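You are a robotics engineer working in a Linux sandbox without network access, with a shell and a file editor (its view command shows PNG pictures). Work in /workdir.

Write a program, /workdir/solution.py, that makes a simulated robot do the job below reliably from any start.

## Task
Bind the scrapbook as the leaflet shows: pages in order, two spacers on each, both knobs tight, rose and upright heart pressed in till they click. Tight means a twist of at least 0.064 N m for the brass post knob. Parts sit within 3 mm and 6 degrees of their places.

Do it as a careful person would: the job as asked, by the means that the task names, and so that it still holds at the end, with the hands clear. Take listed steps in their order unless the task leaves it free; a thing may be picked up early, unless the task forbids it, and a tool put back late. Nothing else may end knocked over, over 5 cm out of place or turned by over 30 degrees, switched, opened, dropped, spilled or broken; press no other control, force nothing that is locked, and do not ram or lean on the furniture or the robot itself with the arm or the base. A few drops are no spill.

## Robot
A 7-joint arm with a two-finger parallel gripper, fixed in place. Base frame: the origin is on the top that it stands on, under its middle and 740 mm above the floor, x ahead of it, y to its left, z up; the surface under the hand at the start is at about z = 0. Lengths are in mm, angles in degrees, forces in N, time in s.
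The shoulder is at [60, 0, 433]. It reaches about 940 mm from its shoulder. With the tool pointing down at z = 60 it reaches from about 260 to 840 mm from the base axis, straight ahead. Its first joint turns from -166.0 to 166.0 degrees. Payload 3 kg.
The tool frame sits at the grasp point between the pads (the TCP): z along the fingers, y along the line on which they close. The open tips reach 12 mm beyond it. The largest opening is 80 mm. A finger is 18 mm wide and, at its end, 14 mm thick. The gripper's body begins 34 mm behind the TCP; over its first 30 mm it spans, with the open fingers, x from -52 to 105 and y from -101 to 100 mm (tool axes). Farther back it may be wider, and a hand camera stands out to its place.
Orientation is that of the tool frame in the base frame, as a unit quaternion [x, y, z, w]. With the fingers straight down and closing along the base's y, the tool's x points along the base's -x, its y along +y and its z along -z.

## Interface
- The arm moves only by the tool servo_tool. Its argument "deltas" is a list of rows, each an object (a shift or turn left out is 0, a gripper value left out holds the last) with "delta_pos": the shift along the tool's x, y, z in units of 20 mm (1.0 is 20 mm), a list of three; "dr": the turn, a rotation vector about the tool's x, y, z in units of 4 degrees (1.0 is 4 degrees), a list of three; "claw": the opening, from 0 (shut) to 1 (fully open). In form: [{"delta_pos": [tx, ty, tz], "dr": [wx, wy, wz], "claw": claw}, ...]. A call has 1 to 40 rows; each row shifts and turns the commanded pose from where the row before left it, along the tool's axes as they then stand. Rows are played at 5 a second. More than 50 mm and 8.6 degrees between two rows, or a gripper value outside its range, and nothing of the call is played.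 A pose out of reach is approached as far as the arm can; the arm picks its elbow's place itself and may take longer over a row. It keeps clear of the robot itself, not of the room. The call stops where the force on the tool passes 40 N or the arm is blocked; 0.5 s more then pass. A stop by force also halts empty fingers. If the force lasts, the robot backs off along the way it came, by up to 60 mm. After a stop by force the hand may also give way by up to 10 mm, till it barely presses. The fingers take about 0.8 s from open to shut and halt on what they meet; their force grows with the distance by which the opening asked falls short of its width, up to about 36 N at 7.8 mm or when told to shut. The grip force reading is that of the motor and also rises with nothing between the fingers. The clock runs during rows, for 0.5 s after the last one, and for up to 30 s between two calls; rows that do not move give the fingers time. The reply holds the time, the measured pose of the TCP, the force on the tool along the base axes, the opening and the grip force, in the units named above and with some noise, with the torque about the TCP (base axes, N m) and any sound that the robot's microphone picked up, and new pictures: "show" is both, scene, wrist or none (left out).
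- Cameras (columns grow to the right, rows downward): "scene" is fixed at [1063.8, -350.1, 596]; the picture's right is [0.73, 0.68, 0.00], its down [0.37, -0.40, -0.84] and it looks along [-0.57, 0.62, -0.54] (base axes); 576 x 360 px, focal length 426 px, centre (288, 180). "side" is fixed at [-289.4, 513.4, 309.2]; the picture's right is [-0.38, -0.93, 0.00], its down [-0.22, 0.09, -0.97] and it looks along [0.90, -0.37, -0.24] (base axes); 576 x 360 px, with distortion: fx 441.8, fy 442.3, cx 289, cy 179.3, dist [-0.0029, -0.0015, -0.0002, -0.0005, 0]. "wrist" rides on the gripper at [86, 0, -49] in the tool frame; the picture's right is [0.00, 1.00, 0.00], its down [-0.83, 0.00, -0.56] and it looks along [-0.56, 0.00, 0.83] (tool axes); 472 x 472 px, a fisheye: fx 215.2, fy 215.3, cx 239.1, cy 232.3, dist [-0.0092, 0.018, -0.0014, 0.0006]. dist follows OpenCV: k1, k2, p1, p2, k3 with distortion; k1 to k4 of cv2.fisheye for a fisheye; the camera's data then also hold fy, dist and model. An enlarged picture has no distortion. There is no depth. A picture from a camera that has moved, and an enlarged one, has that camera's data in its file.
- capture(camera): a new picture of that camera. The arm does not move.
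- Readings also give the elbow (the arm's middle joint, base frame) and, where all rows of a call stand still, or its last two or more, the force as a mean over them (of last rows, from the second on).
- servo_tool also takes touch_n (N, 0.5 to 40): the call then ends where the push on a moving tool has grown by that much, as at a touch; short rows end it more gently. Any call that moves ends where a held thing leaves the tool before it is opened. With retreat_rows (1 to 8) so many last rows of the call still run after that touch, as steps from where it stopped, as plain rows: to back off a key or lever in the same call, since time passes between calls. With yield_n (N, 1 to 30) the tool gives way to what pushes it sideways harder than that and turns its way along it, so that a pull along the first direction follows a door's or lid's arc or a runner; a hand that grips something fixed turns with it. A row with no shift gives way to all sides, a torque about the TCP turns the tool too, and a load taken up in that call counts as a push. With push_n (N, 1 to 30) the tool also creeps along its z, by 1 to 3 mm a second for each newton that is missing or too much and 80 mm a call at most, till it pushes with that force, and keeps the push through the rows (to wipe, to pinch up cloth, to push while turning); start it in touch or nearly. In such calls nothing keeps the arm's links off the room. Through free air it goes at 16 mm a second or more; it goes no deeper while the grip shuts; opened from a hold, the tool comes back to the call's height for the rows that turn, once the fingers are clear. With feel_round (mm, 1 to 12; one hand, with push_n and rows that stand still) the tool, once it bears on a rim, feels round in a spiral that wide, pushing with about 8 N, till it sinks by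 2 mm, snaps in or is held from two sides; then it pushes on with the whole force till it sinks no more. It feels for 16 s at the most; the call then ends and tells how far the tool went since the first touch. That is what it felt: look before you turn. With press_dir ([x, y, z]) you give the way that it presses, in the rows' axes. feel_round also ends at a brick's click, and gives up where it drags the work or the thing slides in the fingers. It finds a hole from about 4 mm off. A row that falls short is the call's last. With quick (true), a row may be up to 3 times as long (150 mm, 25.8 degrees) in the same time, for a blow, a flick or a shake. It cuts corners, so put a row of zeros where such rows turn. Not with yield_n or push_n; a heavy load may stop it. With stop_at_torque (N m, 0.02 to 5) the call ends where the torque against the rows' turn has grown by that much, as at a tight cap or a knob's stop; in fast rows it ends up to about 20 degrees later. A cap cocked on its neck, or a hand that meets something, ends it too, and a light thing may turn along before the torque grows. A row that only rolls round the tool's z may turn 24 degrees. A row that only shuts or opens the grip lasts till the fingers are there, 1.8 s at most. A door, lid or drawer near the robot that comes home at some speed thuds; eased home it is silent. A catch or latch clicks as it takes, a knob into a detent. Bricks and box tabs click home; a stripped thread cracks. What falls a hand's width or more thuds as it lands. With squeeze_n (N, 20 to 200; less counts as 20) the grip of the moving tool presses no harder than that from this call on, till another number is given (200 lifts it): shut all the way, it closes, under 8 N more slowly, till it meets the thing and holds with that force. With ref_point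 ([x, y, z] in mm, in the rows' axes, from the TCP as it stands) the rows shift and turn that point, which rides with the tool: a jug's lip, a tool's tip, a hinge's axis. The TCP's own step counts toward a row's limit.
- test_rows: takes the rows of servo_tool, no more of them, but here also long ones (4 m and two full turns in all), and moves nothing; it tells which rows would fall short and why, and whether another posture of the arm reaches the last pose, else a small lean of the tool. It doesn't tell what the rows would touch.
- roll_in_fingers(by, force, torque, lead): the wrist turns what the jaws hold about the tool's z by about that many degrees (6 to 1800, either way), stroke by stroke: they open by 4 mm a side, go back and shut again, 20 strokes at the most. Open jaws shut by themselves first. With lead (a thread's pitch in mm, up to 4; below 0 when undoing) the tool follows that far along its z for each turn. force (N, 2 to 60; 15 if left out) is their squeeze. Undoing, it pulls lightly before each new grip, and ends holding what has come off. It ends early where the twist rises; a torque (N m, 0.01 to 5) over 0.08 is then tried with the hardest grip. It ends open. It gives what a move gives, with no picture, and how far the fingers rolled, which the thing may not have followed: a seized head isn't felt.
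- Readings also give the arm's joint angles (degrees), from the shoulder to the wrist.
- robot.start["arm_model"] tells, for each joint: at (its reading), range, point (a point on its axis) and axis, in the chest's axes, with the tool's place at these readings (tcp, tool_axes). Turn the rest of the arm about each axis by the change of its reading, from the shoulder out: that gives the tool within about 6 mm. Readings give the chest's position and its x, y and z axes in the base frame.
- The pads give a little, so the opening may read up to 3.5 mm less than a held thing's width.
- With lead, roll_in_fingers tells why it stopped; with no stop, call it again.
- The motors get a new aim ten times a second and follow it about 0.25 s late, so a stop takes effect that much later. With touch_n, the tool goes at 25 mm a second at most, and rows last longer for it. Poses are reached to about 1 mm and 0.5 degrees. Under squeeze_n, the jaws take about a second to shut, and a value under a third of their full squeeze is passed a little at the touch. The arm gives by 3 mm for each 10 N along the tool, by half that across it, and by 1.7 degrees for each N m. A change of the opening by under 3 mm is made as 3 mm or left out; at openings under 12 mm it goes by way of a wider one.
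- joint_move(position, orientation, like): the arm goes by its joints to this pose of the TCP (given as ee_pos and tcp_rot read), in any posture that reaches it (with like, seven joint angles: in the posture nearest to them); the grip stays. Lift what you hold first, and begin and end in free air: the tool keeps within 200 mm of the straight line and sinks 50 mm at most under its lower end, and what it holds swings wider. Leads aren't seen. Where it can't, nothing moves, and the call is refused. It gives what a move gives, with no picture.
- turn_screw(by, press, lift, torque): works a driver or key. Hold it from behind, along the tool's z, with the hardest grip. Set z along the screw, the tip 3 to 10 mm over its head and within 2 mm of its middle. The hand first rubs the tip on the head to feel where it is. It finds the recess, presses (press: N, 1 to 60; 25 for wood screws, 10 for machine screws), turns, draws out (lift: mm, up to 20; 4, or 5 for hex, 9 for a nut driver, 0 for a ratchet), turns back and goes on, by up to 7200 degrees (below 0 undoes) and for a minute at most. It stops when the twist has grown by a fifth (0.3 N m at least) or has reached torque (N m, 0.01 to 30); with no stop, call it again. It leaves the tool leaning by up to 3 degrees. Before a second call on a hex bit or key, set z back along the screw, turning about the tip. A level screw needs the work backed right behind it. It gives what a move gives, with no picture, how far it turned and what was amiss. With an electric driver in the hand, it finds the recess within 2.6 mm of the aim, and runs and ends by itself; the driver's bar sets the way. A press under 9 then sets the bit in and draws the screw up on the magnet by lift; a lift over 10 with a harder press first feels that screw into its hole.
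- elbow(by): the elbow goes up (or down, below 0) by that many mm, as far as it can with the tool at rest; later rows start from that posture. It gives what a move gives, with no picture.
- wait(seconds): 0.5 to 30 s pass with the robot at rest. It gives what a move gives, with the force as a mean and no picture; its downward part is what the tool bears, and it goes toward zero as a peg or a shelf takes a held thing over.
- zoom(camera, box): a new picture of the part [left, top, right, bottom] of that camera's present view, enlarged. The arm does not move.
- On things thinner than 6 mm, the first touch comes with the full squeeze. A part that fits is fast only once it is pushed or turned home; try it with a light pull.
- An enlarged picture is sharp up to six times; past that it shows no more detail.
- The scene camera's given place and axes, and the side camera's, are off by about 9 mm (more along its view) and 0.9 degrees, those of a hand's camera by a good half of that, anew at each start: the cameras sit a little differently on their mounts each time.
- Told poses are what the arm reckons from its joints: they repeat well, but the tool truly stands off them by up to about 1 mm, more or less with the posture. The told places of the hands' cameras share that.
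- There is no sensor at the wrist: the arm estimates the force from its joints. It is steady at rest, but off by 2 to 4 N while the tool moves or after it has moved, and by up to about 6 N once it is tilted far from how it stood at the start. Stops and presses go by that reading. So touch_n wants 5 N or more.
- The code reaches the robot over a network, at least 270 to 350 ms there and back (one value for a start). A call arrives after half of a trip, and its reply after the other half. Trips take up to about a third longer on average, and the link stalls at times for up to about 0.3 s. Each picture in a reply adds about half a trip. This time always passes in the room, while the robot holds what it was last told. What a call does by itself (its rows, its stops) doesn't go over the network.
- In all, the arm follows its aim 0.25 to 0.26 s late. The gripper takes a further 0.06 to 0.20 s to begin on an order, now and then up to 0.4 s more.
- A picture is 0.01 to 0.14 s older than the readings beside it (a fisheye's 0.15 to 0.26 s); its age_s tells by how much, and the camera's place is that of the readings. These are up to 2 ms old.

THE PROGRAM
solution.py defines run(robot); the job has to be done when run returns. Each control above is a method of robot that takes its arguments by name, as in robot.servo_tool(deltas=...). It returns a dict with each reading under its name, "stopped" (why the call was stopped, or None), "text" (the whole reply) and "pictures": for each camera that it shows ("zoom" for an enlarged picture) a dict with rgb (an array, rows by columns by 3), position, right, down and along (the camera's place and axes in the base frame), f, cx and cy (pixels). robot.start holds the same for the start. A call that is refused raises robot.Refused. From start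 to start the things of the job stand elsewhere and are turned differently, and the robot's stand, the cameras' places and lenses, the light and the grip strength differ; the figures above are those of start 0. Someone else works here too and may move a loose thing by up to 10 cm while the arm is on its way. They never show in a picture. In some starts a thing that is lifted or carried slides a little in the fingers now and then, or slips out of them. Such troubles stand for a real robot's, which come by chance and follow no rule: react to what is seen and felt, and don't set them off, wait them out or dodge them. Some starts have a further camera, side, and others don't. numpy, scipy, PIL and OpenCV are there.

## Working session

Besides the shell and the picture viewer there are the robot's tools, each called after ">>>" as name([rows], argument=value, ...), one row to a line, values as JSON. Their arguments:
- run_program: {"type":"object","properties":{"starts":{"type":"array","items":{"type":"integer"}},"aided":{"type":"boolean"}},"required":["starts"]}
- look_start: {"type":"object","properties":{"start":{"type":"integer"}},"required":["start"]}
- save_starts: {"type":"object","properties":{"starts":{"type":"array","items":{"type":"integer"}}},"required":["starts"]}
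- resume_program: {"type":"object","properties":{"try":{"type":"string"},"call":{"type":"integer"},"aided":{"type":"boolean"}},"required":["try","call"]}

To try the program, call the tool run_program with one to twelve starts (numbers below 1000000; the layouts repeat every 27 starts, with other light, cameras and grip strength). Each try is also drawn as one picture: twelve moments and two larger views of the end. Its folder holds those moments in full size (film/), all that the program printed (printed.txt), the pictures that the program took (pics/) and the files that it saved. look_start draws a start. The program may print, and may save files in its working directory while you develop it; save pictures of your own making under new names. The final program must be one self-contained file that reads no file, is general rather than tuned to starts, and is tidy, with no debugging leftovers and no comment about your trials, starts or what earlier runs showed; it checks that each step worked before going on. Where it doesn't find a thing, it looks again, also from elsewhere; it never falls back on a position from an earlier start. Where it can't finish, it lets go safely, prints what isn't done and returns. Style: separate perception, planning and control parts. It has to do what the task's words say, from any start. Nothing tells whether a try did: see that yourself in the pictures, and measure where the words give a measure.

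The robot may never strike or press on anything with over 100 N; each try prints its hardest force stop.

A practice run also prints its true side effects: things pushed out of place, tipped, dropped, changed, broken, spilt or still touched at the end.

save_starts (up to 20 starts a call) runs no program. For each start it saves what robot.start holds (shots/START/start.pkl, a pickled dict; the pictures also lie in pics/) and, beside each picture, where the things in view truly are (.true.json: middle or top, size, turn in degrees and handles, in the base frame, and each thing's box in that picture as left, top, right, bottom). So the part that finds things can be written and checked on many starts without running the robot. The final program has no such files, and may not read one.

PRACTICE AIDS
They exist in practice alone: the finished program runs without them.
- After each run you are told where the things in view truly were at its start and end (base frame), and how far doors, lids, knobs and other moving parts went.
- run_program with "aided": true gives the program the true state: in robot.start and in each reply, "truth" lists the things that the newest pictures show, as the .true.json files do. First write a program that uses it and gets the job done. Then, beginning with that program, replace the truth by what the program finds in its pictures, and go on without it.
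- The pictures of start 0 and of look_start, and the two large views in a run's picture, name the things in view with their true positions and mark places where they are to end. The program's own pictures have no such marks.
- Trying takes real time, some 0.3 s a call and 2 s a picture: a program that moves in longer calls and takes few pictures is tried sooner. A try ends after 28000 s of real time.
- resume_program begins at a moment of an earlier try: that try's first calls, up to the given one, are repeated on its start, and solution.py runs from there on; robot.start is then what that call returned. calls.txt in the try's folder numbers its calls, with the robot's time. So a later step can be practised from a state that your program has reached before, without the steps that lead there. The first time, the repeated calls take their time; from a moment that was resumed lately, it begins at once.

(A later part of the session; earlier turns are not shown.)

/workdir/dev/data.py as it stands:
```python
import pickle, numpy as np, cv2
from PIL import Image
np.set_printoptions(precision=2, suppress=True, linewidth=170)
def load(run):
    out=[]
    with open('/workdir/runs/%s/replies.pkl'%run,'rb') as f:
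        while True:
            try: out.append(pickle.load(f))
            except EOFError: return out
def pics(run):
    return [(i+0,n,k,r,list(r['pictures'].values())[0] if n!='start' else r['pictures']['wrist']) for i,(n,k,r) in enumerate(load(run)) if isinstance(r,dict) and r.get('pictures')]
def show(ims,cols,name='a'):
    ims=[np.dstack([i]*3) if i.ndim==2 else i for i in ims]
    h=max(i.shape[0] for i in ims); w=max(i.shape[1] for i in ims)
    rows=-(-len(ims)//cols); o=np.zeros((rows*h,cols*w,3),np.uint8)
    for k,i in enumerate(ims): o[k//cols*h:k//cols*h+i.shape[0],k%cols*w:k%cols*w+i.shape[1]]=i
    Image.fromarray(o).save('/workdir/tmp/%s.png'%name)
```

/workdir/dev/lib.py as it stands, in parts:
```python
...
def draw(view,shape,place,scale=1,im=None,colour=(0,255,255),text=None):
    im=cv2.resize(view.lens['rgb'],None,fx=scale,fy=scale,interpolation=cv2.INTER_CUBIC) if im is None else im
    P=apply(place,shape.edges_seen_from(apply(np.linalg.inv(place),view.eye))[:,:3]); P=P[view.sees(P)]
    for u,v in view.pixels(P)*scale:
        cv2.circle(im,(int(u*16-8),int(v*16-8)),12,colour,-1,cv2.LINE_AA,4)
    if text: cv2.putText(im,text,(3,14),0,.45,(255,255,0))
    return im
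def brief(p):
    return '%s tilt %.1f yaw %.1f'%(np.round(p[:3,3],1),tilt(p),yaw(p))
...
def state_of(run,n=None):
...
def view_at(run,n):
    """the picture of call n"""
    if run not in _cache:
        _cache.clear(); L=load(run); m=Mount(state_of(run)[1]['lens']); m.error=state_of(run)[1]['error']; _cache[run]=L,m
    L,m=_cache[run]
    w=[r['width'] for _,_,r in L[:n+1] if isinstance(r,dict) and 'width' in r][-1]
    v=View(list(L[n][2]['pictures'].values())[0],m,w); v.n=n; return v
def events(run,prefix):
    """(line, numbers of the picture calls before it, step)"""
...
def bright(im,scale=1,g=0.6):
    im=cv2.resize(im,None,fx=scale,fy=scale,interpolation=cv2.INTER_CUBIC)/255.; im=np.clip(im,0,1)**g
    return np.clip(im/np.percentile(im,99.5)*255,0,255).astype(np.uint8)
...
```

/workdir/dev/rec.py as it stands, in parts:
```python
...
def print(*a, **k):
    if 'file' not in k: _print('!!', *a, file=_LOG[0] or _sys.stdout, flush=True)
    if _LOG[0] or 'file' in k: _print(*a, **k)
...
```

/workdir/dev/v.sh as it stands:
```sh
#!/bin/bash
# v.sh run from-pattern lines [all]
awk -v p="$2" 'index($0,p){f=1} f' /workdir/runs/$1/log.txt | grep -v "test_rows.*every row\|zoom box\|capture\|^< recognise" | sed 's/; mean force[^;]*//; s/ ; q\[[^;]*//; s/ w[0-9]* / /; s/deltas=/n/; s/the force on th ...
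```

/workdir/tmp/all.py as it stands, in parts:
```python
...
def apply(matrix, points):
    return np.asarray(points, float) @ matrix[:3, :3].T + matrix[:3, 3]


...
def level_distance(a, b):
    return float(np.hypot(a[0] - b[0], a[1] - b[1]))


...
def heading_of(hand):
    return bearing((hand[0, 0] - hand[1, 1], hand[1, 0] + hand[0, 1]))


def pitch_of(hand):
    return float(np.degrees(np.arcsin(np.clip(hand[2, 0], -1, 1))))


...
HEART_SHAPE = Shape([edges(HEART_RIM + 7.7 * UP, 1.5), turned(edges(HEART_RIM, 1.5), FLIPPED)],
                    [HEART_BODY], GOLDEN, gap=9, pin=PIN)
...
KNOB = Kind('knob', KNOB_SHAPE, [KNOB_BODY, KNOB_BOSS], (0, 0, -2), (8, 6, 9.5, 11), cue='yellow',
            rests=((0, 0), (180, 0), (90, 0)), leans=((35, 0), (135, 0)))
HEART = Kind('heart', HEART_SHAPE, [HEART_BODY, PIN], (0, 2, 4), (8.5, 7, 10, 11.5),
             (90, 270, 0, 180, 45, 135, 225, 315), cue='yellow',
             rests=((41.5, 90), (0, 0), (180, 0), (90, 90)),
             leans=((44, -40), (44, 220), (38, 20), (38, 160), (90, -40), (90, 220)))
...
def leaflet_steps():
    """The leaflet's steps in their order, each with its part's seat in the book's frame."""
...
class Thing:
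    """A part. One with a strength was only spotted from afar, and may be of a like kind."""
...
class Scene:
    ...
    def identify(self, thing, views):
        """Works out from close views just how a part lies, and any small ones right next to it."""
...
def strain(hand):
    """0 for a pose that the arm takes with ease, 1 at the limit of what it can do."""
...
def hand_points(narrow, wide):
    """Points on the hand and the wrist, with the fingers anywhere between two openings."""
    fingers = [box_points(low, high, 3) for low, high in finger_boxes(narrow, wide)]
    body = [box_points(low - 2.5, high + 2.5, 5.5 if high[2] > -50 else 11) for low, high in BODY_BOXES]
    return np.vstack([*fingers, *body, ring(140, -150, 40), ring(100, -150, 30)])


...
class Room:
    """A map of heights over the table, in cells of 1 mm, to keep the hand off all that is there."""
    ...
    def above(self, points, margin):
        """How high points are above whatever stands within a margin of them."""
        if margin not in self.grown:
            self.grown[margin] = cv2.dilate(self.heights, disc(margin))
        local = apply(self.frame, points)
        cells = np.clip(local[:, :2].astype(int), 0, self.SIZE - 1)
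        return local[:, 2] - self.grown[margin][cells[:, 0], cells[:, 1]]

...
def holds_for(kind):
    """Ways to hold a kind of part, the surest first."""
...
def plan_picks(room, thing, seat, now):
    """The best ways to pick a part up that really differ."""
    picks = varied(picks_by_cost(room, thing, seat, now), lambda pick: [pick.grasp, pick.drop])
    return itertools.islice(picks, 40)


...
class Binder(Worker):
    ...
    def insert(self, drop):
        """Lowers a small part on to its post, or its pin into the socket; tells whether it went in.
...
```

```bash
cd /workdir; for r in 17 19; do echo ==== $r; W=170 dev/v.sh 020_start$r "==== pink" 400 | grep -v "spot_by_par\|take_stock\|measure_hold\|choose_pick\|is_there True spacer" | head -90; done
```

```text
==== 17
> do ======== pink page (call 27)
< is_there True pink page [161.6, 310.7, 10.5] t0.4 y-0.0 [0.81, 0.84] 
< threaded_hole None 
STAGED DROP
!! pink page: staged drop
> recover 
> survey 
< is_there True pink page [425.4, 194.4, 76.9] t32.6 y-2.2 [0.74, 0.71] 
< find_fallen_sheet [425.4, 194.4, 76.9] t32.6 y-2.2 (6.0s)
< find_on_seat [0.0, 0.1, 1.8] t1.7 y-1.4 0.27 
< find_on_seat [-1.7, 1.3, -0.5] t1.9 y-2.0 0.29 
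< find_on_seat [2.3, 1.5, 3.0] t2.1 y-1.0 0.33 
< is_there True pink page [424.9, 194.3, 77.2] t32.5 y-2.1 [0.89, 0.84] 
< threaded_hole [425.35250572 222.18234842  75.69449472] 
> thread [483.6, 194.0, 37.8] h179 p-0 tw155
< thread False depth 51.6 left 2.6 
> thread [482.6, 194.1, 38.1] h179 p-5 tw154
< thread True depth 53.6 left 0.8 
< find_on_seat [-0.8, 0.8, 0.2] t0.3 y0.1 0.75 
> do ======== upper spacer on the pink page (call 147)
> insert [422.6, 221.2, 45.4] h-119 p-8 tw211
  #174 go n21 touch_n=6 t276.0 ; [422.0, 222.0, 89.5] ; F[0.6, -0.2, 0.5] ; w14.9; stopped in row 4: TOUCH
< insert False depth 0.2 left 44.3 
> insert [422.4, 221.3, 45.4] h-134 p-8 tw196
  #188 go n22 touch_n=6 t291.2 ; [421.8, 221.3, 79.5] ; F[-0.2, -1.3, -0.3] ; w14.5; stopped in row 9: TOUCH
< insert True depth 10.2 left 34.3 
< find_on_seat [0.2, -0.3, -0.1] t1.3 y-3.7 0.54 
> do ======== lower spacer on the pink page (call 193)
> insert [422.9, 165.7, 45.6] h-120 p-1 tw215
  #222 go n22 touch_n=6 t334.2 ; [422.3, 165.0, 90.1] ; F[1.5, -0.2, 0.0] ; w14.9; stopped in row 4: TOUCH
< insert False depth 0.1 left 44.7 
> insert [422.9, 165.7, 45.6] h-121 p-1 tw215
< insert True depth 44.9 left -0.0 
< find_on_seat [0.5, -0.2, 0.9] t0.6 y-3.7 0.65 
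> do ======== green page (call 237)
< is_there True green page [729.6, 125.8, 10.9] t0.0 y5.4 [0.83, 0.82] 
< threaded_hole None 
STAGED DROP
!! green page: staged drop
> recover 
> survey 
< is_there True green page [423.9, 194.4, 32.7] t0.2 y-0.8 [0.74, 0.84] 
< find_fallen_sheet [423.9, 194.4, 32.7] t0.2 y-0.8 (6.6s)
< find_on_seat [0.4, 0.2, -0.1] t0.2 y-0.6 0.84 
STAGED SHIFT
> do ======== upper spacer on the green page (call 302)
> insert [427.6, 226.4, 48.6] h-135 p-1 tw193
  #326 go n3 touch_n=8 t499.3 ; [427.5, 226.7, 97.8] ; F[3.4, -0.6, 0.9] ; w15.2; stopped in row 2: TOUCH
  #330 go n2 t504.8 ; [428.8, 227.3, 97.5] ; F[1.7, -2.5, 6.7] ; w15.2; stops so far: 1, the hardest at 41 N ; stopped in row 2: the force on the tool passed its limit at
  #331 go n20 touch_n=6 t506.4 ; [428.6, 227.3, 97.6] ; F[0.6, -1.3, 3.2] ; w15.2; stops so far: 1, the hardest at 41 N ; stopped in row 4: TOUCH
< insert False depth -7.9 left 49.1 
  #332 go n3 t507.9 ; [428.6, 227.3, 97.6] ; F[1.1, -1.2, 1.8] ; w15.2; stops so far: 1, the hardest at 41 N
  #335 go n5 t510.5 ; [427.1, 226.5, 99.3] ; F[2.0, -1.7, 0.7] ; w15.2; stops so far: 1, the hardest at 41 N
> insert [427.0, 226.3, 49.0] h-135 p-4 tw193
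  #338 go n3 touch_n=8 t512.7 ; [427.3, 226.2, 97.4] ; F[2.4, -1.4, 1.6] ; w15.2; stops so far: 2, the hardest at 41 N ; stopped in row 2: the force on the tool passed it
  #339 go n2 t514.0 ; [427.5, 226.9, 97.6] ; F[1.6, -5.4, 12.4] ; w15.2; stops so far: 2, the hardest at 41 N
  #340 go n2 t515.3 ; [427.4, 227.0, 97.7] ; F[2.4, -5.0, 22.6] ; w15.2; stops so far: 2, the hardest at 41 N
  #341 go n2 t516.5 ; [427.4, 227.1, 97.5] ; F[3.0, -8.2, 34.6] ; w15.2; stops so far: 2, the hardest at 41 N
  #342 go n2 t517.8 ; [428.0, 227.3, 98.6] ; F[2.1, -2.1, -0.6] ; w15.2; stops so far: 3, the hardest at 45 N ; stopped in row 2: the force on the tool passed its limit a
  #343 go n20 touch_n=6 t519.4 ; [427.7, 227.2, 98.2] ; F[-0.1, -4.2, 6.7] ; w15.2; stops so far: 3, the hardest at 45 N ; stopped in row 4: TOUCH
  #344 go n8 push_n=8 press_dir=[0.07, 0.03, 1.0] feel_round=3 t531.3 ; [428.2, 227.0, 82.6] ; F[1.9, -0.1, 1.0] ; w14.2; the tool went since the first touch: [0.5, -0.1,
  #345 go n15 touch_n=6 t532.9 ; [428.1, 227.1, 82.7] ; F[2.7, -0.5, 1.3] ; w14.2; stops so far: 3, the hardest at 45 N ; stopped in row 3: TOUCH
< insert True depth 6.6 left 33.9 
  #346 go n2 t534.3 ; [428.1, 227.1, 82.7] ; F[2.9, -0.7, 0.7] ; w24.4; stops so far: 3, the hardest at 45 N
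  #347 go n4 t536.0 ; [428.0, 226.6, 107.6] ; F[2.5, -2.2, -1.5] ; w24.4; stops so far: 3, the hardest at 45 N
  #349 go n3 t537.8 ; [414.1, 213.8, 110.5] ; F[3.5, -0.6, -0.3] ; w24.4; stops so far: 3, the hardest at 45 N
< find_on_seat [0.2, -0.2, 0.1] t0.7 y-0.7 0.54 
  #351 go n5 t540.5 ; [413.9, 213.8, 140.5] ; F[1.8, -2.3, -2.2] ; w24.4; stops so far: 3, the hardest at 45 N
  #352 go n7 t542.7 ; [414.0, 213.7, 219.5] ; F[0.8, -1.4, -1.3] ; w24.4; stops so far: 3, the hardest at 45 N
END
==== 19
> do ======== pink page (call 27)
< is_there True pink page [297.6, 338.2, 11.5] t0.1 y179.1 [0.76, 0.82] 
< threaded_hole None 
STAGED DROP
!! pink page: staged drop
> recover 
> survey 
< is_there True pink page [471.3, 246.8, 23.0] t0.3 y-0.3 [0.7, 0.77] 
< find_fallen_sheet [471.3, 246.8, 23.0] t0.3 y-0.3 (6.8s)
< find_on_seat [-0.4, 0.2, 0.4] t0.1 y-0.4 0.79 
> do ======== upper spacer on the pink page (call 86)
> insert [471.6, 273.9, 46.2] h-90 p-1 tw237
< insert True depth 44.5 left -0.4 
< find_on_seat [-0.1, 0.1, 1.1] t0.7 y1.0 0.63 
> do ======== lower spacer on the pink page (call 119)
> insert [470.8, 216.6, 46.1] h-119 p-8 tw215
< insert True depth 45.2 left 0.0 
< find_on_seat [0.1, -0.1, 0.6] t0.3 y1.5 0.54 
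> do ======== green page (call 155)
< is_there True green page [756.9, 114.3, 5.2] t7.4 y43.6 [0.79, 0.7] 
< threaded_hole None 
STAGED DROP
!! green page: staged drop
> recover 
> survey 
< is_there True green page [471.5, 246.8, 33.8] t0.9 y-0.0 [0.68, 0.78] 
< find_fallen_sheet [471.5, 246.8, 33.8] t0.9 y-0.0 (5.0s)
< find_on_seat [-0.1, -0.1, 0.3] t0.2 y0.1 0.81 
STAGED SHIFT
> do ======== upper spacer on the green page (call 214)
> insert [471.2, 273.6, 50.2] h-136 p-1 tw191
  #239 go n3 touch_n=8 t382.5 ; [472.2, 273.3, 99.0] ; F[1.2, 0.9, 1.5] ; w14.9; stopped in row 2: TOUCH
  #244 go n20 touch_n=6 t389.0 ; [473.4, 273.6, 97.1] ; F[1.2, 2.0, 3.3] ; w15.5; stopped in row 3: TOUCH
< insert False depth -5.6 left 46.8 
> insert [470.2, 273.8, 50.2] h-135 p-5 tw189
  #251 go n4 touch_n=8 t395.2 ; [471.3, 272.7, 97.8] ; F[0.6, -1.0, 1.2] ; w15.5; stopped in row 3: TOUCH
  #255 go n2 t400.3 ; [471.7, 273.0, 98.1] ; F[1.0, -0.1, 2.0] ; w15.5; stops so far: 1, the hardest at 42 N ; stopped in row 2: the force on the tool passed its limit at
  #256 go n20 touch_n=6 t401.9 ; [471.7, 272.9, 98.0] ; F[-0.1, -1.4, 3.5] ; w15.5; stops so far: 1, the hardest at 42 N ; stopped in row 4: TOUCH
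  #257 go n8 push_n=8 press_dir=[0.08, 0.09, 0.99] feel_round=3 t412.6 ; [467.1, 272.6, 56.6] ; F[2.1, 1.6, 2.8] ; w15.5; the tool went since the first touch: [-4.4, -0.4
  #258 go n4 touch_n=6 t414.1 ; [466.9, 272.6, 56.5] ; F[-0.4, 2.4, 2.4] ; w15.5; stops so far: 1, the hardest at 42 N ; stopped in row 4: TOUCH
< insert True depth 33.2 left 6.8 
  #259 go n2 t415.6 ; [466.9, 272.6, 56.7] ; F[0.0, 2.3, 1.4] ; w25.4; stops so far: 1, the hardest at 42 N
  #260 go n4 t417.2 ; [467.1, 272.9, 80.6] ; F[-0.3, 0.6, 0.0] ; w25.4; stops so far: 1, the hardest at 42 N
  #262 go n5 t419.5 ; [462.0, 263.1, 109.9] ; F[2.3, 1.7, -0.4] ; w25.4; stops so far: 1, the hardest at 42 N
< find_on_seat [0.0, -0.0, -0.5] t0.0 y-1.1 0.26 
  #265 go n11 t423.4 ; [475.7, 266.4, 110.4] ; F[1.3, 0.8, -1.9] ; w25.4; stops so far: 1, the hardest at 42 N
< find_on_seat [-0.1, -0.0, -1.6] t0.3 y-0.5 0.17 
  #268 go n20 t429.2 ; [482.2, 269.3, 110.8] ; F[1.1, -0.3, 1.6] ; w25.4; stops so far: 1, the hardest at 42 N
< find_on_seat [0.0, 0.1, -1.4] t0.3 y1.4 0.28 
!! upper spacer on the green page: the spacer is not seen in its place
> recover 
  #270 go n5 t431.5 ; [481.4, 268.9, 140.7] ; F[3.4, 1.3, 0.8] ; w25.4; stops so far: 1, the hardest at 42 N
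> survey 
  #272 go n17 t436.1 ; [211.5, 403.7, 198.8] ; F[2.3, 1.3, 1.2] ; w79.7; stops so far: 1, the hardest at 42 N
  #275 go n8 t439.5 ; [349.9, 251.0, 198.6] ; F[1.5, 2.6, 0.0] ; w79.7; stops so far: 1, the hardest at 42 N
  #278 go n7 t442.6 ; [511.9, 193.6, 198.3] ; F[-0.4, 2.3, 0.0] ; w79.7; stops so far: 1, the hardest at 42 N
  #281 go n9 t446.1 ; [512.0, 424.0, 198.8] ; F[2.1, 1.5, 0.5] ; w79.7; stops so far: 1, the hardest at 42 N
  #284 go n8 t449.5 ; [688.4, 347.8, 199.0] ; F[-1.3, 2.3, -0.6] ; w79.7; stops so far: 1, the hardest at 42 N
  #287 go n7 t452.6 ; [744.7, 188.4, 199.4] ; F[-0.9, 1.9, -1.2] ; w79.7; stops so far: 1, the hardest at 42 N
  #290 go n10 t469.7 ; [520.1, 319.7, 155.0] ; F[1.6, 1.8, 0.5] ; w79.7; stops so far: 1, the hardest at 42 N
  #293 go n5 t472.4 ; [520.5, 245.3, 120.2] ; F[0.8, 1.8, 1.1] ; w79.7; stops so far: 1, the hardest at 42 N
  #296 go n10 t506.1 ; [258.8, 307.5, 132.7] ; F[1.9, 1.2, 0.8] ; w79.7; stops so far: 1, the hardest at 42 N
  #299 go n5 t508.8 ; [259.1, 233.3, 97.7] ; F[-0.2, 2.7, 1.8] ; w79.7; stops so far: 1, the hardest at 42 N
  #302 go n16 t543.6 ; [733.0, 352.8, 133.6] ; F[2.6, 2.5, 1.3] ; w79.7; stops so far: 1, the hardest at 42 N
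  #305 go n16 t548.5 ; [795.9, 312.2, 87.2] ; F[4.4, 1.6, 1.6] ; w79.7; stops so far: 1, the hardest at 42 N
  #308 go n10 t582.2 ; [568.7, 430.9, 132.7] ; F[1.3, 2.0, 1.5] ; w79.7; stops so far: 1, the hardest at 42 N
  #311 go n5 t584.9 ; [549.8, 359.2, 97.5] ; F[0.3, 0.4, 0.7] ; w79.7; stops so far: 1, the hardest at 42 N
  #314 go n6 t617.8 ; [470.2, 265.4, 109.9] ; F[1.7, 2.1, 1.1] ; w79.7; stops so far: 1, the hardest at 42 N
< find_on_seat [-0.0, 0.0, 1.2] t0.2 y0.3 0.29 
  #317 go n11 t621.7 ; [479.1, 268.9, 109.9] ; F[0.5, 0.7, 0.6] ; w79.7; stops so far: 1, the hardest at 42 N
< find_on_seat [-0.1, -0.1, -0.6] t0.8 y-0.7 0.21 
  #320 go n20 t627.5 ; [483.3, 274.7, 109.5] ; F[-0.2, -1.7, 3.2] ; w79.7; stops so far: 1, the hardest at 42 N
< find_on_seat [0.0, -0.0, 1.5] t0.6 y-0.5 0.37 
  #323 go n7 t631.3 ; [642.2, 207.5, 137.1] ; F[0.3, 2.2, 0.7] ; w79.7; stops so far: 1, the hardest at 42 N
  #326 go n5 t634.0 ; [566.5, 201.0, 95.9] ; F[0.5, 0.6, 1.5] ; w79.7; stops so far: 1, the hardest at 42 N
!! upper spacer on the green page: a spacer is not where it was
> recover 
  #328 go n5 t636.6 ; [566.6, 201.0, 126.0] ; F[1.4, -0.2, 1.5] ; w79.7; stops so far: 1, the hardest at 42 N
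> survey 
  #330 go n13 t640.5 ; [708.7, 295.7, 258.2] ; F[2.5, 2.7, -1.2] ; w79.7; stops so far: 1, the hardest at 42 N
  #333 go n11 t644.5 ; [467.1, 454.5, 264.8] ; F[0.8, 1.4, 0.2] ; w79.7; stops so far: 1, the hardest at 42 N
  #336 go n9 t648.0 ; [268.2, 325.0, 257.4] ; F[-0.5, 1.5, 1.7] ; w79.7; stops so far: 1, the hardest at 42 N
  #339 go n10 t662.0 ; [520.2, 319.8, 155.0] ; F[2.1, 0.0, 0.9] ; w79.7; stops so far: 1, the hardest at 42 N
  #342 go n5 t664.7 ; [520.2, 245.9, 119.6] ; F[0.9, 2.9, 1.2] ; w79.7; stops so far: 1, the hardest at 42 N
  #345 go n10 t698.4 ; [258.8, 307.5, 131.3] ; F[2.1, 0.2, 0.5] ; w79.7; stops so far: 1, the hardest at 42 N
  #348 go n5 t701.1 ; [259.1, 233.7, 95.7] ; F[0.5, 2.1, 1.2] ; w79.7; stops so far: 1, the hardest at 42 N
  #351 go n16 t736.0 ; [731.2, 354.6, 133.5] ; F[0.3, 1.7, 1.9] ; w79.7; stops so far: 1, the hardest at 42 N
  #354 go n16 t740.9 ; [794.8, 314.4, 87.2] ; F[3.7, 1.3, 0.4] ; w79.7; stops so far: 1, the hardest at 42 N
  #357 go n10 t774.5 ; [568.0, 432.1, 134.4] ; F[2.7, 2.1, 1.7] ; w79.7; stops so far: 1, the hardest at 42 N
  #360 go n5 t777.2 ; [548.9, 360.3, 98.8] ; F[-0.4, 1.3, 0.2] ; w79.7; stops so far: 1, the hardest at 42 N
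```

```bash
cd /workdir; for r in 10 11; do echo ==== $r; grep "^PUT\|^trouble\|take_stock\|^SHEET\|^LOOK \|^!!" runs/020_start$r/log.txt | cut -c1-420; done
```

```text
==== 10
< take_stock leaflet [47.4, 223.3, -10.9] t0.2 y-0.4 pink page [250, 372, 17] t0; green page [878, 112, 17] t1; yellow page [320, 183, 18] t1; blue page [819, 318, 17] t0; front cover [582, 321, 19] t1; knob [697, 154, 21] 2.3; knob [697, 209, 21] 2.4; rose [698, 274, 29] 2.5; spacer [297, 282, 17] 1.7; spacer [419, 219, 17] 1.7; spacer [379, 318, 17] 1.9; spacer [467, 314, 17] 1.8; spacer [351, 355, 17] 2.0; spacer 
SHEET pink page [[-0.994, -0.1095, -0.0007, 308.8183], [0.1095, -0.994, 0.005, 366.0814], [-0.0013, 0.0049, 1.0, 10.7472], [0.0, 0.0, 0.0, 1.0]]
SHEET green page [[0.0455, 0.999, 0.0043, 874.2376], [-0.999, 0.0455, 0.0027, 173.2737], [0.0025, -0.0044, 1.0, 10.3539], [0.0, 0.0, 0.0, 1.0]]
SHEET yellow page [[1.0, 0.004, 0.0034, 259.8537], [-0.004, 1.0, 0.0042, 183.4108], [-0.0034, -0.0042, 1.0, 10.9369], [0.0, 0.0, 0.0, 1.0]]
SHEET blue page [[-0.7462, 0.6657, -0.0002, 862.9082], [-0.6657, -0.7462, 0.0009, 359.1622], [0.0005, 0.0008, 1.0, 10.3369], [0.0, 0.0, 0.0, 1.0]]
SHEET front cover [[1.0, 0.0037, 0.0025, 521.9995], [-0.0037, 1.0, 0.0029, 321.2758], [-0.0025, -0.0029, 1.0, 10.1624], [0.0, 0.0, 0.0, 1.0]]
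PUT spacer pink page [234. 351.  45.]
trouble a place is out of reach
PUT spacer green page [906.  80.  44.]
PUT spacer yellow page [302. 191.  45.]
trouble a place is out of reach
PUT spacer blue page [817. 297.  44.]
PUT spacer front cover [535. 317.  44.]
PUT spacer pink page [241. 409.  44.]
trouble a place is out of reach
PUT spacer green page [859. 121.  45.]
PUT spacer yellow page [350. 187.  45.]
trouble the knob was not lifted
trouble a place is out of reach
PUT knob blue page [865. 338.  44.]
trouble no knob was found
trouble no knob was found
trouble no way was found to take the heart
trouble no heart was found
trouble a place is out of reach
PUT rose green page [907. 145.  44.]
LOOK pink page
LOOK green page
LOOK yellow page
LOOK blue page
LOOK front cover
< take_stock leaflet [47.4, 223.6, -10.7] t0.2 y-0.2 pink page [250, 372, 17] t1; green page [878, 112, 17] t1; yellow page [320, 182, 17] t1; blue page [819, 317, 18] t0; front cover [582, 320, 19] t0; knob [694, 207, 21] 2.3; spacer [530, 121, 17] 1.1; knob [477, 181, 21] 2.5; knob [453, 183, 21] 2.6; spacer [244, 430, 6] 1.5; knob [690, 403, 10] 2.3; spacer [919, 374, 6] 1.8 (14.7s)
==== 11
< take_stock leaflet [52.4, 216.1, -10.9] t0.1 y1.1 pink page [143, 326, 18] t0; green page [771, 120, 17] t1; yellow page [220, 182, 18] t0; blue page [813, 367, 17] t6; front cover [482, 321, 19] t1; knob [696, 303, 21] 2.2; spacer [251, 367, 17] 2.2; spacer [297, 358, 17] 2.1; rose [599, 274, 29] 2.5; knob [577, 166, 21] 1.8; spacer [372, 280, 17] 1.3; spacer [367, 327, 17] 1.4; spacer [344, 371, 17] 2.0; knob [57
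SHEET pink page [[-0.967, -0.2546, 0.0002, 200.797], [0.2546, -0.967, 0.0001, 311.909], [0.0002, 0.0002, 1.0, 10.8845], [0.0, 0.0, 0.0, 1.0]]
SHEET green page [[-0.4601, -0.8879, -0.0026, 798.5002], [0.8879, -0.4601, -0.0036, 67.4999], [0.002, -0.004, 1.0, 10.6841], [0.0, 0.0, 0.0, 1.0]]
SHEET yellow page [[1.0, -0.0005, 0.0033, 159.4589], [0.0005, 1.0, 0.0016, 183.0362], [-0.0033, -0.0016, 1.0, 10.6558], [0.0, 0.0, 0.0, 1.0]]
SHEET blue page [[0.4161, -0.8926, 0.1735, 787.4802], [0.9064, 0.4225, 0.0002, 311.5571], [-0.0735, 0.1571, 0.9848, 15.0782], [0.0, 0.0, 0.0, 1.0]]
SHEET front cover [[1.0, 0.0001, 0.0012, 421.4449], [-0.0002, 1.0, 0.0028, 321.2068], [-0.0012, -0.0028, 1.0, 10.5571], [0.0, 0.0, 0.0, 1.0]]
PUT spacer pink page [122. 360.  45.]
PUT spacer green page [760.  68.  45.]
PUT spacer yellow page [174. 157.  45.]
trouble a place is out of reach
PUT spacer blue page [797. 366.  48.]
PUT spacer front cover [491. 311.  45.]
PUT spacer pink page [164. 326.  45.]
PUT spacer green page [799.  81.  45.]
PUT spacer yellow page [244. 168.  44.]
trouble a place is out of reach
PUT knob blue page [843. 385.  40.]
PUT knob front cover [430. 300.  45.]
trouble no way was found to take the heart
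trouble no heart was found
PUT rose green page [777. 161.  45.]
LOOK pink page
LOOK green page
LOOK yellow page
LOOK blue page
LOOK front cover
< take_stock leaflet [52.3, 216.4, -10.7] t0.2 y1.2 pink page [143, 327, 18] t0; green page [771, 121, 18] t1; yellow page [220, 183, 18] t0; blue page [814, 366, 17] t10; front cover [482, 321, 19] t0; knob [580, 327, 21] 2.5 (15.2s)
```

View /workdir/runs/020_start10/film.png

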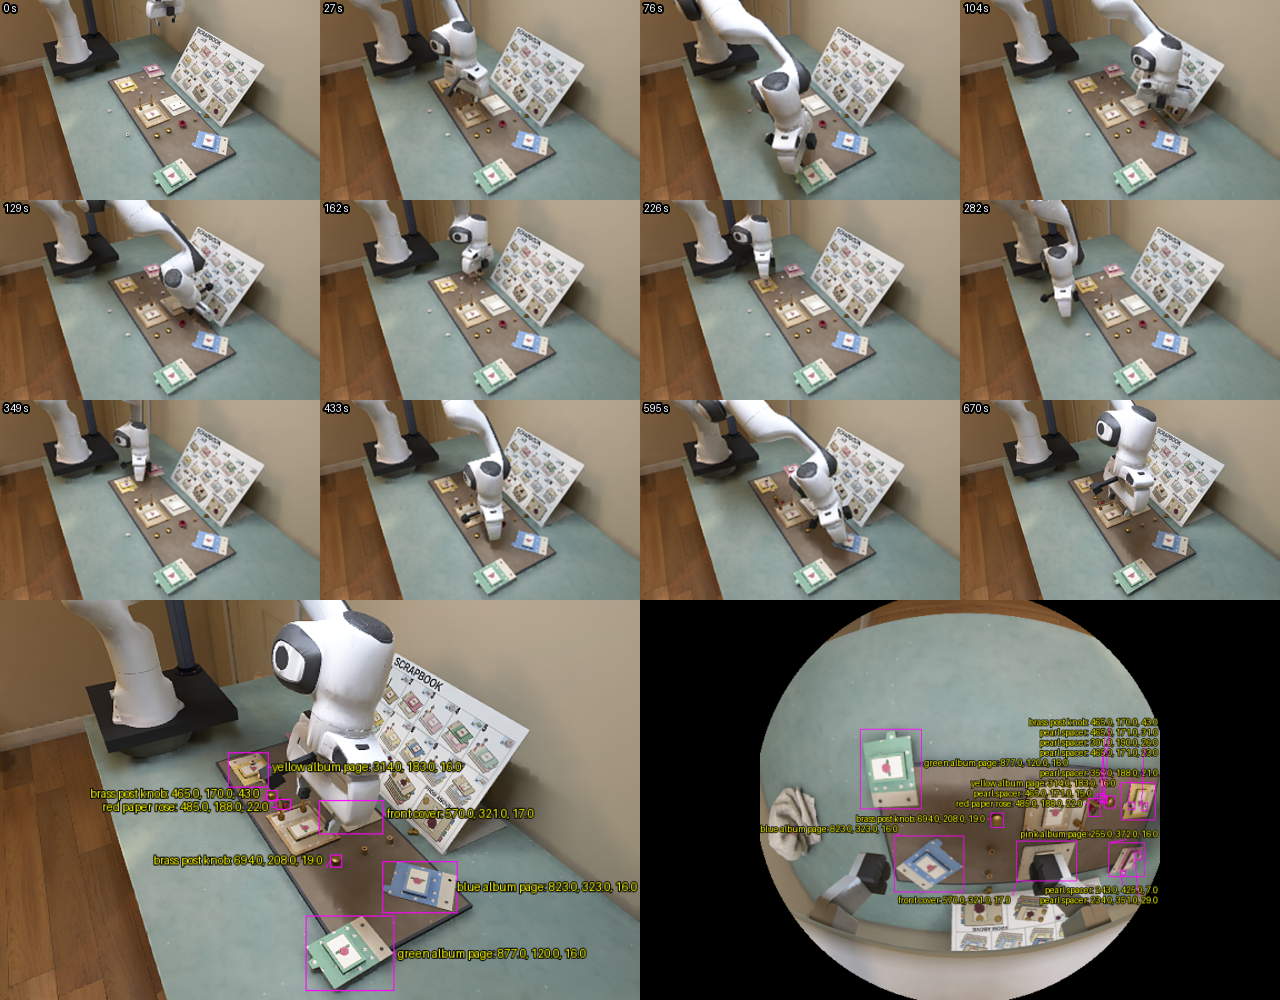

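```bash
cd /workdir; for r in 10 11; do echo ==== $r; n=$(grep -n "trouble no way" runs/020_start$r/log.txt | head -1 | cut -d: -f1); sed -n "$((n-75)),$((n))p" runs/020_start$r/log.txt | grep -v "^  #.* go \|zoom" | cut -c1-330 | awk 'NR<=16 || NR>50'; done; W=200 dev/v.sh 020_start10 "PUT spacer yellow page [350" 24
```

```text
==== 10
< measure_hold part at [-0.17, 0.22, 8.91] z-axis [-1.0, 0.1] 0.82 (expected part at [-0.14, -0.0, 8.74] z-axis [-0.3, 0.1]) turn 0.8 
  #282 w555 test_rows deltas=10 every row is in reach
PUT spacer yellow page [350. 187.  45.]
  #288 w570 test_rows deltas=14 every row is in reach
  #291 w575 test_rows deltas=4 every row is in reach
< recognise knob [697.7, 209.4, 19.1] t0.0 y116.2 (5.2s)
< is_there True knob [697.7, 209.4, 19.1] t0.0 y116.2 [0.82, 0.79] 
  #294 w587 test_rows deltas=9 every row is in reach
< choose_pick cost 0.0 w22 part at [0.0, -0.0, 6.0] z-axis [0.0, -0.0] grasp [697.7, 209.4, 25.1] h-109 p0 tw233 drop [521.8, 167.0, 82.3] h-105 p0 tw235 
  #295 w587 test_rows deltas=2 every row is in reach
trouble the knob was not lifted
  #302 w601 test_rows deltas=3 every row is in reach
  #305 w604 test_rows deltas=4 every row is in reach
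< recognise knob [697.6, 154.7, 18.8] t0.0 y27.1 (5.4s)
< is_there True knob [697.6, 154.7, 18.8] t0.0 y27.1 [0.8, 0.79] 
  #308 w616 test_rows deltas=9 every row is in reach
==== 11
< recognise heart [580.4, 331.0, 17.6] t41.5 y-144.3 (3.5s)
< is_there True heart [580.4, 331.0, 17.6] t41.5 y-144.3 [0.81, 0.74] 
  #270 w561 test_rows deltas=4 every row is in reach
  #273 w564 test_rows deltas=4 every row is in reach
< recognise knob [695.5, 299.8, 18.9] t0.0 y-97.2 (4.6s)
< is_there True knob [695.5, 299.8, 18.9] t0.0 y-97.2 [0.66, 0.85] 
  #276 w576 test_rows deltas=11 every row is in reach
< choose_pick cost 0.3 w22 part at [0.0, -0.0, 6.0] z-axis [0.0, -0.0] grasp [695.5, 299.8, 24.9] h23 p-0 tw358 drop [421.3, 166.9, 82.6] h-30 p0 tw305 
  #277 w576 test_rows deltas=2 every row is in reach
< measure_hold part at [-0.1, 0.23, 5.34] z-axis [-0.7, 0.5] 0.83 (expected part at [-0.12, -0.0, 6.04] z-axis [0.1, 0.0]) turn 1.0 
  #285 w589 test_rows deltas=20 would fall short: row 10, 11, 12, 13, 14, 15, 16, 17, 18, 19 (row 10: the arm is stretched; short by 3.0 mm and 2.0 degrees; no clear posture reaches the last pose from here)
  #286 w590 test_rows deltas=17 would fall short: row 9, 10, 11, 12, 13, 14, 15, 16 (row 9: the arm is stretched; short by 9.0 mm and 6.0 degrees; no clear posture reaches the last pose from here)
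  #287 w592 test_rows deltas=24 would fall short: row 13, 14, 15, 16, 17, 18, 19, 20, 21, 22 (row 13: the arm is stretched; short by 10.0 mm and 8.0 degrees; no clear posture reaches the last pose from here)
  #288 w592 test_rows deltas=13 would fall short: row 7, 8, 9, 10, 11, 12 (row 7: the arm is stretched; short by 13.0 mm and 6.0 degrees; no clear posture reaches the last pose from here)
  #289 w594 test_rows deltas=28 would fall short: row 15, 16, 17, 18, 19, 20, 21, 22, 23, 24, 25, 26 (row 15: the arm is stretched; short by 8.0 mm and 8.0 degrees; no clear posture reaches the last pose from here)
  #290 w595 test_rows deltas=9 would fall short: row 5, 6, 7, 8 (row 5: the arm is stretched; short by 20.0 mm and 7.0 degrees; no clear posture reaches the last pose from here)
PUT spacer yellow page [350. 187.  45.]
< is_there True knob [697.7, 209.4, 19.1] t0.0 y116.2 [0.82, 0.79] 
< choose_pick cost 0.0 [0.0, -0.0, 6.0] [0.0, -0.0] grasp [697.7, 209.4, 25.1] h-109 p0 tw233 drop [521.8, 167.0, 82.3] h-105 p0 tw235 
  #301 go n6 t439.9 ; [697.6, 208.0, 60.2] ; F[1.3, -0.6, -0.5] ; w0.0; stopped in row 6: the held thing left the tool; the commanded pose is now the measured one
trouble the knob was not lifted
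< is_there True knob [697.6, 154.7, 18.8] t0.0 y27.1 [0.8, 0.79] 
< choose_pick cost 0.0 [0.0, -0.0, 6.0] [0.0, -0.0] grasp [697.6, 154.7, 24.8] h-108 p0 tw238 drop [521.8, 167.0, 82.3] h-105 p0 tw235 
< measure_hold [0.67, 0.18, 5.81] [-1.1, 0.3] 0.85 (expected [0.64, -0.0, 5.6] [-0.2, 0.0]) turn 0.9 
  #319 test_rows n24 would fall short: row 15, 16, 17, 18, 19, 20, 21, 22 (row 15: the arm is stretched; short by 8.0 mm and 5.0 degrees; no clear posture reaches the last pose from here)
  #320 test_rows n20 would fall short: row 13, 14, 15, 16, 17, 18, 19 (row 13: the arm is stretched; short by 12.0 mm and 7.0 degrees; no clear posture reaches the last pose from here)
  #321 test_rows n20 would fall short: row 13, 14, 15, 16, 17, 18, 19 (row 13: the arm is stretched; short by 14.0 mm and 8.0 degrees; no clear posture reaches the last pose from here)
  #322 test_rows n16 would fall short: row 10, 11, 12, 13, 14, 15 (row 10: the arm is stretched; short by 11.0 mm and 5.0 degrees; no clear posture reaches the last pose from here)
  #323 test_rows n17 would fall short: row 11, 12, 13, 14, 15, 16 (row 11: the arm is stretched; short by 16.0 mm and 8.0 degrees; no clear posture reaches the last pose from here)
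  #324 test_rows n13 would fall short: row 8, 9, 10, 11, 12 (row 8: the arm is stretched; short by 11.0 mm and 4.0 degrees; no clear posture reaches the last pose from here)
> unwind 
  #327 test_rows n25 would fall short: row 20, 21, 22, 23 (row 20: the arm is stretched; short by 17.0 mm and 6.0 degrees; no clear posture reaches the last pose from here)
  #328 test_rows n21 would fall short: row 16, 17, 18, 19 (row 16: the arm is stretched; short by 3.0 mm and 1.0 degrees; no clear posture reaches the last pose from here)
  #329 test_rows n21 would fall short: row 16, 17, 18, 19 (row 16: the arm is stretched; short by 4.0 mm and 1.0 degrees; no clear posture reaches the last pose from here)
  #330 test_rows n17 would fall short: row 13, 14, 15 (row 13: the arm is stretched; short by 15.0 mm and 4.0 degrees; no clear posture reaches the last pose from here)
  #331 test_rows n18 would fall short: row 14, 15, 16 (row 14: the arm is stretched; short by 20.0 mm and 5.0 degrees; no clear posture reaches the last pose from here)
  #332 test_rows n16 would fall short: row 12, 13, 14 (row 12: the arm is stretched; short by 10.0 mm and 2.0 degrees; no clear posture reaches the last pose from here)
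trouble a place is out of reach
PUT knob blue page [865. 338.  44.]
  #333 go n2 t478.4 ; [465.8, 170.1, 303.7] ; F[1.6, -0.3, -0.8] ; w30.4; heard: thud
```

```bash
cd /workdir; for r in 10 11; do echo ==== $r; grep -n "heart\|^trouble" runs/020_start$r/log.txt | grep -v "recognise\|take_stock" | cut -c1-200;  n=$(grep -n "trouble no way" runs/020_start$r/log.txt | head -1 | cut -d: -f1); sed -n "$((n-8)),$((n))p" runs/020_start$r/log.txt | cut -c1-250; done
cat > dev/u3.py <<'E'
import sys; sys.path.insert(0,'dev')
from lib import *
import time
for run in ('020_start10','020_start11'):
    S,d=state_of(run)
    l,P,st=[e for e in events(run,'< is_there True heart')][-1]
    V=[view_at(run,n) for n in P[-2:]]
    p=np.array(eval(re.search(r'\[.*?\]',l).group(0)))
    th=min([t for t in S.loose if t.kind is KNOB],key=lambda t:level_distance(t.middle,p))
    S.loose=[t for t in S.loose if t.kind.sheet or t is th]
    S.identify(th,V); h=[t for t in S.loose if t.kind is HEART][0]; print(run,brief(h.place))
    S.loose.remove(h); steps=leaflet_steps()
    for built in (0,1):
        if built: 
            S.built+=[Thing(s.kind,S.book@s.seat) for s in steps[:-2]]; S.loose=[]
        room=Room(S); t=time.time(); picks=list(itertools.islice(plan_picks(room,h,S.book@steps[-2].seat,V[-1].hand),3))
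        print(built,len(picks),round(time.time()-t),[(round(k.cost,1),np.round(k.grasp[:3,3]),round(heading_of(k.grasp)),round(pitch_of(k.grasp)),np.round(k.drop[:3,3])) for k in picks])
E
python dev/u3.py
```

```text
==== 10
76:< is_there True heart [693.8, 409.6, 7.2] t179.9 y53.2 [0.76, 0.75] 
144:trouble a place is out of reach
208:trouble a place is out of reach
309:trouble a place is out of reach
364:trouble the knob was not lifted
401:trouble a place is out of reach
406:trouble no knob was found
407:trouble no knob was found
414:trouble no way was found to take the heart
415:trouble no heart was found
453:trouble a place is out of reach
trouble no knob was found
trouble no knob was found
  #336 w665 test_rows deltas=14 every row is in reach
  #337 w668 go deltas=15 t487.1 ; [707.9, 446.3, 139.3] ; F[1.1, -1.1, -1.1] ; mean force: [1.22, -0.88, -1.22] ; w79.9 ; q[47.4, 63.7, -20.9, 68.2, 40.9, 43.8, -61.8]
  #338 w670 zoom box=[160, 35, 313, 188] 1.86 times; it has an f, cx and cy of its own
  #339 w670 test_rows deltas=7 every row is in reach
  #340 w672 go deltas=8 t490.7 ; [686.3, 374.9, 70.6] ; F[0.1, -0.7, 0.0] ; w79.9 ; q[44.1, 62.0, -16.8, 81.8, 46.7, 33.2, -74.1]
  #341 w673 zoom box=[164, 177, 312, 325] 2.86 times; it has an f, cx and cy of its own
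trouble no way was found to take the heart
==== 11
192:trouble a place is out of reach
326:< is_there True heart [580.4, 331.0, 17.6] t41.5 y-144.3 [0.81, 0.74] 
361:trouble a place is out of reach
400:trouble no way was found to take the heart
401:trouble no heart was found
  #323 w657 go deltas=4 t483.8 ; [430.1, 299.6, 70.8] ; F[1.7, 1.8, 0.5] ; w30.7 ; q[47.2, 35.2, -5.1, 135.9, 17.0, 9.4, -14.7]
  #324 w658 go deltas=4 t485.4 ; [429.9, 299.3, 90.7] ; F[1.5, 0.7, 1.3] ; w30.7 ; q[48.3, 31.8, -6.4, 137.4, 16.2, 11.5, -14.0]
  #325 w660 test_rows deltas=10 every row is in reach
  #326 w664 go deltas=11 t489.7 ; [640.2, 377.1, 113.6] ; F[1.7, 1.0, 0.3] ; mean force: [1.86, 1.27, 0.31] ; w80.1 ; q[41.7, 51.8, -9.9, 89.5, 12.0, 39.7, -14.8]
  #327 w666 zoom box=[152, 20, 332, 200] 1.46 times; it has an f, cx and cy of its own
  #328 w666 test_rows deltas=5 every row is in reach
  #329 w668 go deltas=6 t492.6 ; [583.1, 327.3, 72.5] ; F[0.9, -1.2, 1.4] ; w80.1 ; q[40.8, 47.4, -8.2, 106.9, 13.2, 26.6, -17.5]
  #330 w669 zoom box=[152, 161, 330, 339] 2.27 times; it has an f, cx and cy of its own
trouble no way was found to take the heart
020_start10 [693.8 409.6   7.2] tilt 179.9 yaw 53.2
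0 0 1 []
1 0 1 []
020_start11 [580.4 331.   17.6] tilt 41.5 yaw -144.3
0 0 0 []
1 0 0 []
```

```bash
cd /workdir; cat > dev/u3.py <<'E'
import sys; sys.path.insert(0,'dev')
from lib import *
import time
ims=[]
for run in ('020_start10','020_start11'):
    S,d=state_of(run)
    l,P,st=[e for e in events(run,'< is_there True heart')][-1]
    V=[view_at(run,n) for n in P[-2:]]
    p=np.array(eval(re.search(r'\[.*?\]',l).group(0)))
    th=min([t for t in S.loose if t.kind is KNOB],key=lambda t:level_distance(t.middle,p))
    S.loose=[t for t in S.loose if t.kind.sheet or t is th]
    S.identify(th,V); h=[t for t in S.loose if t.kind is HEART][0]; print(run,brief(h.place), 'up in part frame',np.round(h.place[2,:3],2),'in book',np.round(apply(np.linalg.inv(S.book),h.middle),1), brief(np.linalg.inv(S.book)@S.leaflet))
    pickle.dump(h.place,open('tmp/heart_%s.pkl'%run,'wb'))
    S.loose.remove(h); room=Room(S)
    ims+=[draw(v,HEART_SHAPE,h.place,1,bright(v.lens['rgb'])) for v in V]
    rows=[]
    for hold in holds_for(HEART):
        hand=h.place@hold.matrix
        if abs(hand[2,1])>0.26 or hand[2,2]>-0.45: continue
        pts=hand_points(hold.width,hold.width+8); a=room.above(apply(hand,pts),1)
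        rows.append((round(float(a.min()),1),round(strain(hand),2),round(hold.cost,1),round(heading_of(hand)),round(pitch_of(hand)),np.round(pts[a.argmin()]).tolist()))
    rows.sort(reverse=True); print(len(rows)); [print(r) for r in rows[:6]]; print('..'); [print(r) for r in [r for r in rows if r[1]<1][:6]]
show(ims,4)
E
python dev/u3.py
```

```text
020_start10 [693.8 409.6   7.2] tilt 179.9 yaw 53.2 up in part frame [ 0.  0. -1.] in book [172.9 214.   -7.5] [ 47.4 223.3 -10.9] tilt 0.2 yaw -0.4
2720
(-7.1, 0.37, 18.3, 98, 31, [-9.0, -29.0, 3.0])
(-7.4, 0.37, 17.3, 98, 31, [112.0, 16.0, -42.0])
(-7.4, np.float64(0.0), 15.9, -82, -20, [-9.0, -29.0, 12.0])
(-7.8, 0, 14.6, -82, -25, [-9.0, -29.0, 12.0])
(-8.0, 0.37, 18.9, 98, 31, [112.0, 16.0, -42.0])
(-8.6, np.float64(0.12), 16.1, -82, -14, [-9.0, -29.0, 12.0])
..
(-7.1, 0.37, 18.3, 98, 31, [-9.0, -29.0, 3.0])
(-7.4, 0.37, 17.3, 98, 31, [112.0, 16.0, -42.0])
(-7.4, np.float64(0.0), 15.9, -82, -20, [-9.0, -29.0, 12.0])
(-7.8, 0, 14.6, -82, -25, [-9.0, -29.0, 12.0])
(-8.0, 0.37, 18.9, 98, 31, [112.0, 16.0, -42.0])
(-8.6, np.float64(0.12), 16.1, -82, -14, [-9.0, -29.0, 12.0])
020_start11 [580.4 331.   17.6] tilt 41.5 yaw -144.3 up in part frame [ 0.   -0.66  0.75] in book [161.7 132.6   8.2] [ 52.4 216.1 -10.9] tilt 0.1 yaw 1.1
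620
(-5.5, 0, 6.8, 126, -4, [9.0, 24.0, 12.0])
(-5.5, 0, 6.1, 126, 5, [3.0, 24.0, 12.0])
(-5.5, 0, 6.1, 126, 5, [-9.0, 24.0, 12.0])
(-5.5, 0, 5.5, 126, 5, [0.0, 24.0, 12.0])
(-5.5, 0, 5.5, 126, 5, [-6.0, 24.0, 12.0])
(-5.5, 0, 5.3, -54, 4, [-9.0, -24.0, 12.0])
..
(-5.5, 0, 6.8, 126, -4, [9.0, 24.0, 12.0])
(-5.5, 0, 6.1, 126, 5, [3.0, 24.0, 12.0])
(-5.5, 0, 6.1, 126, 5, [-9.0, 24.0, 12.0])
(-5.5, 0, 5.5, 126, 5, [0.0, 24.0, 12.0])
(-5.5, 0, 5.5, 126, 5, [-6.0, 24.0, 12.0])
(-5.5, 0, 5.3, -54, 4, [-9.0, -24.0, 12.0])
```

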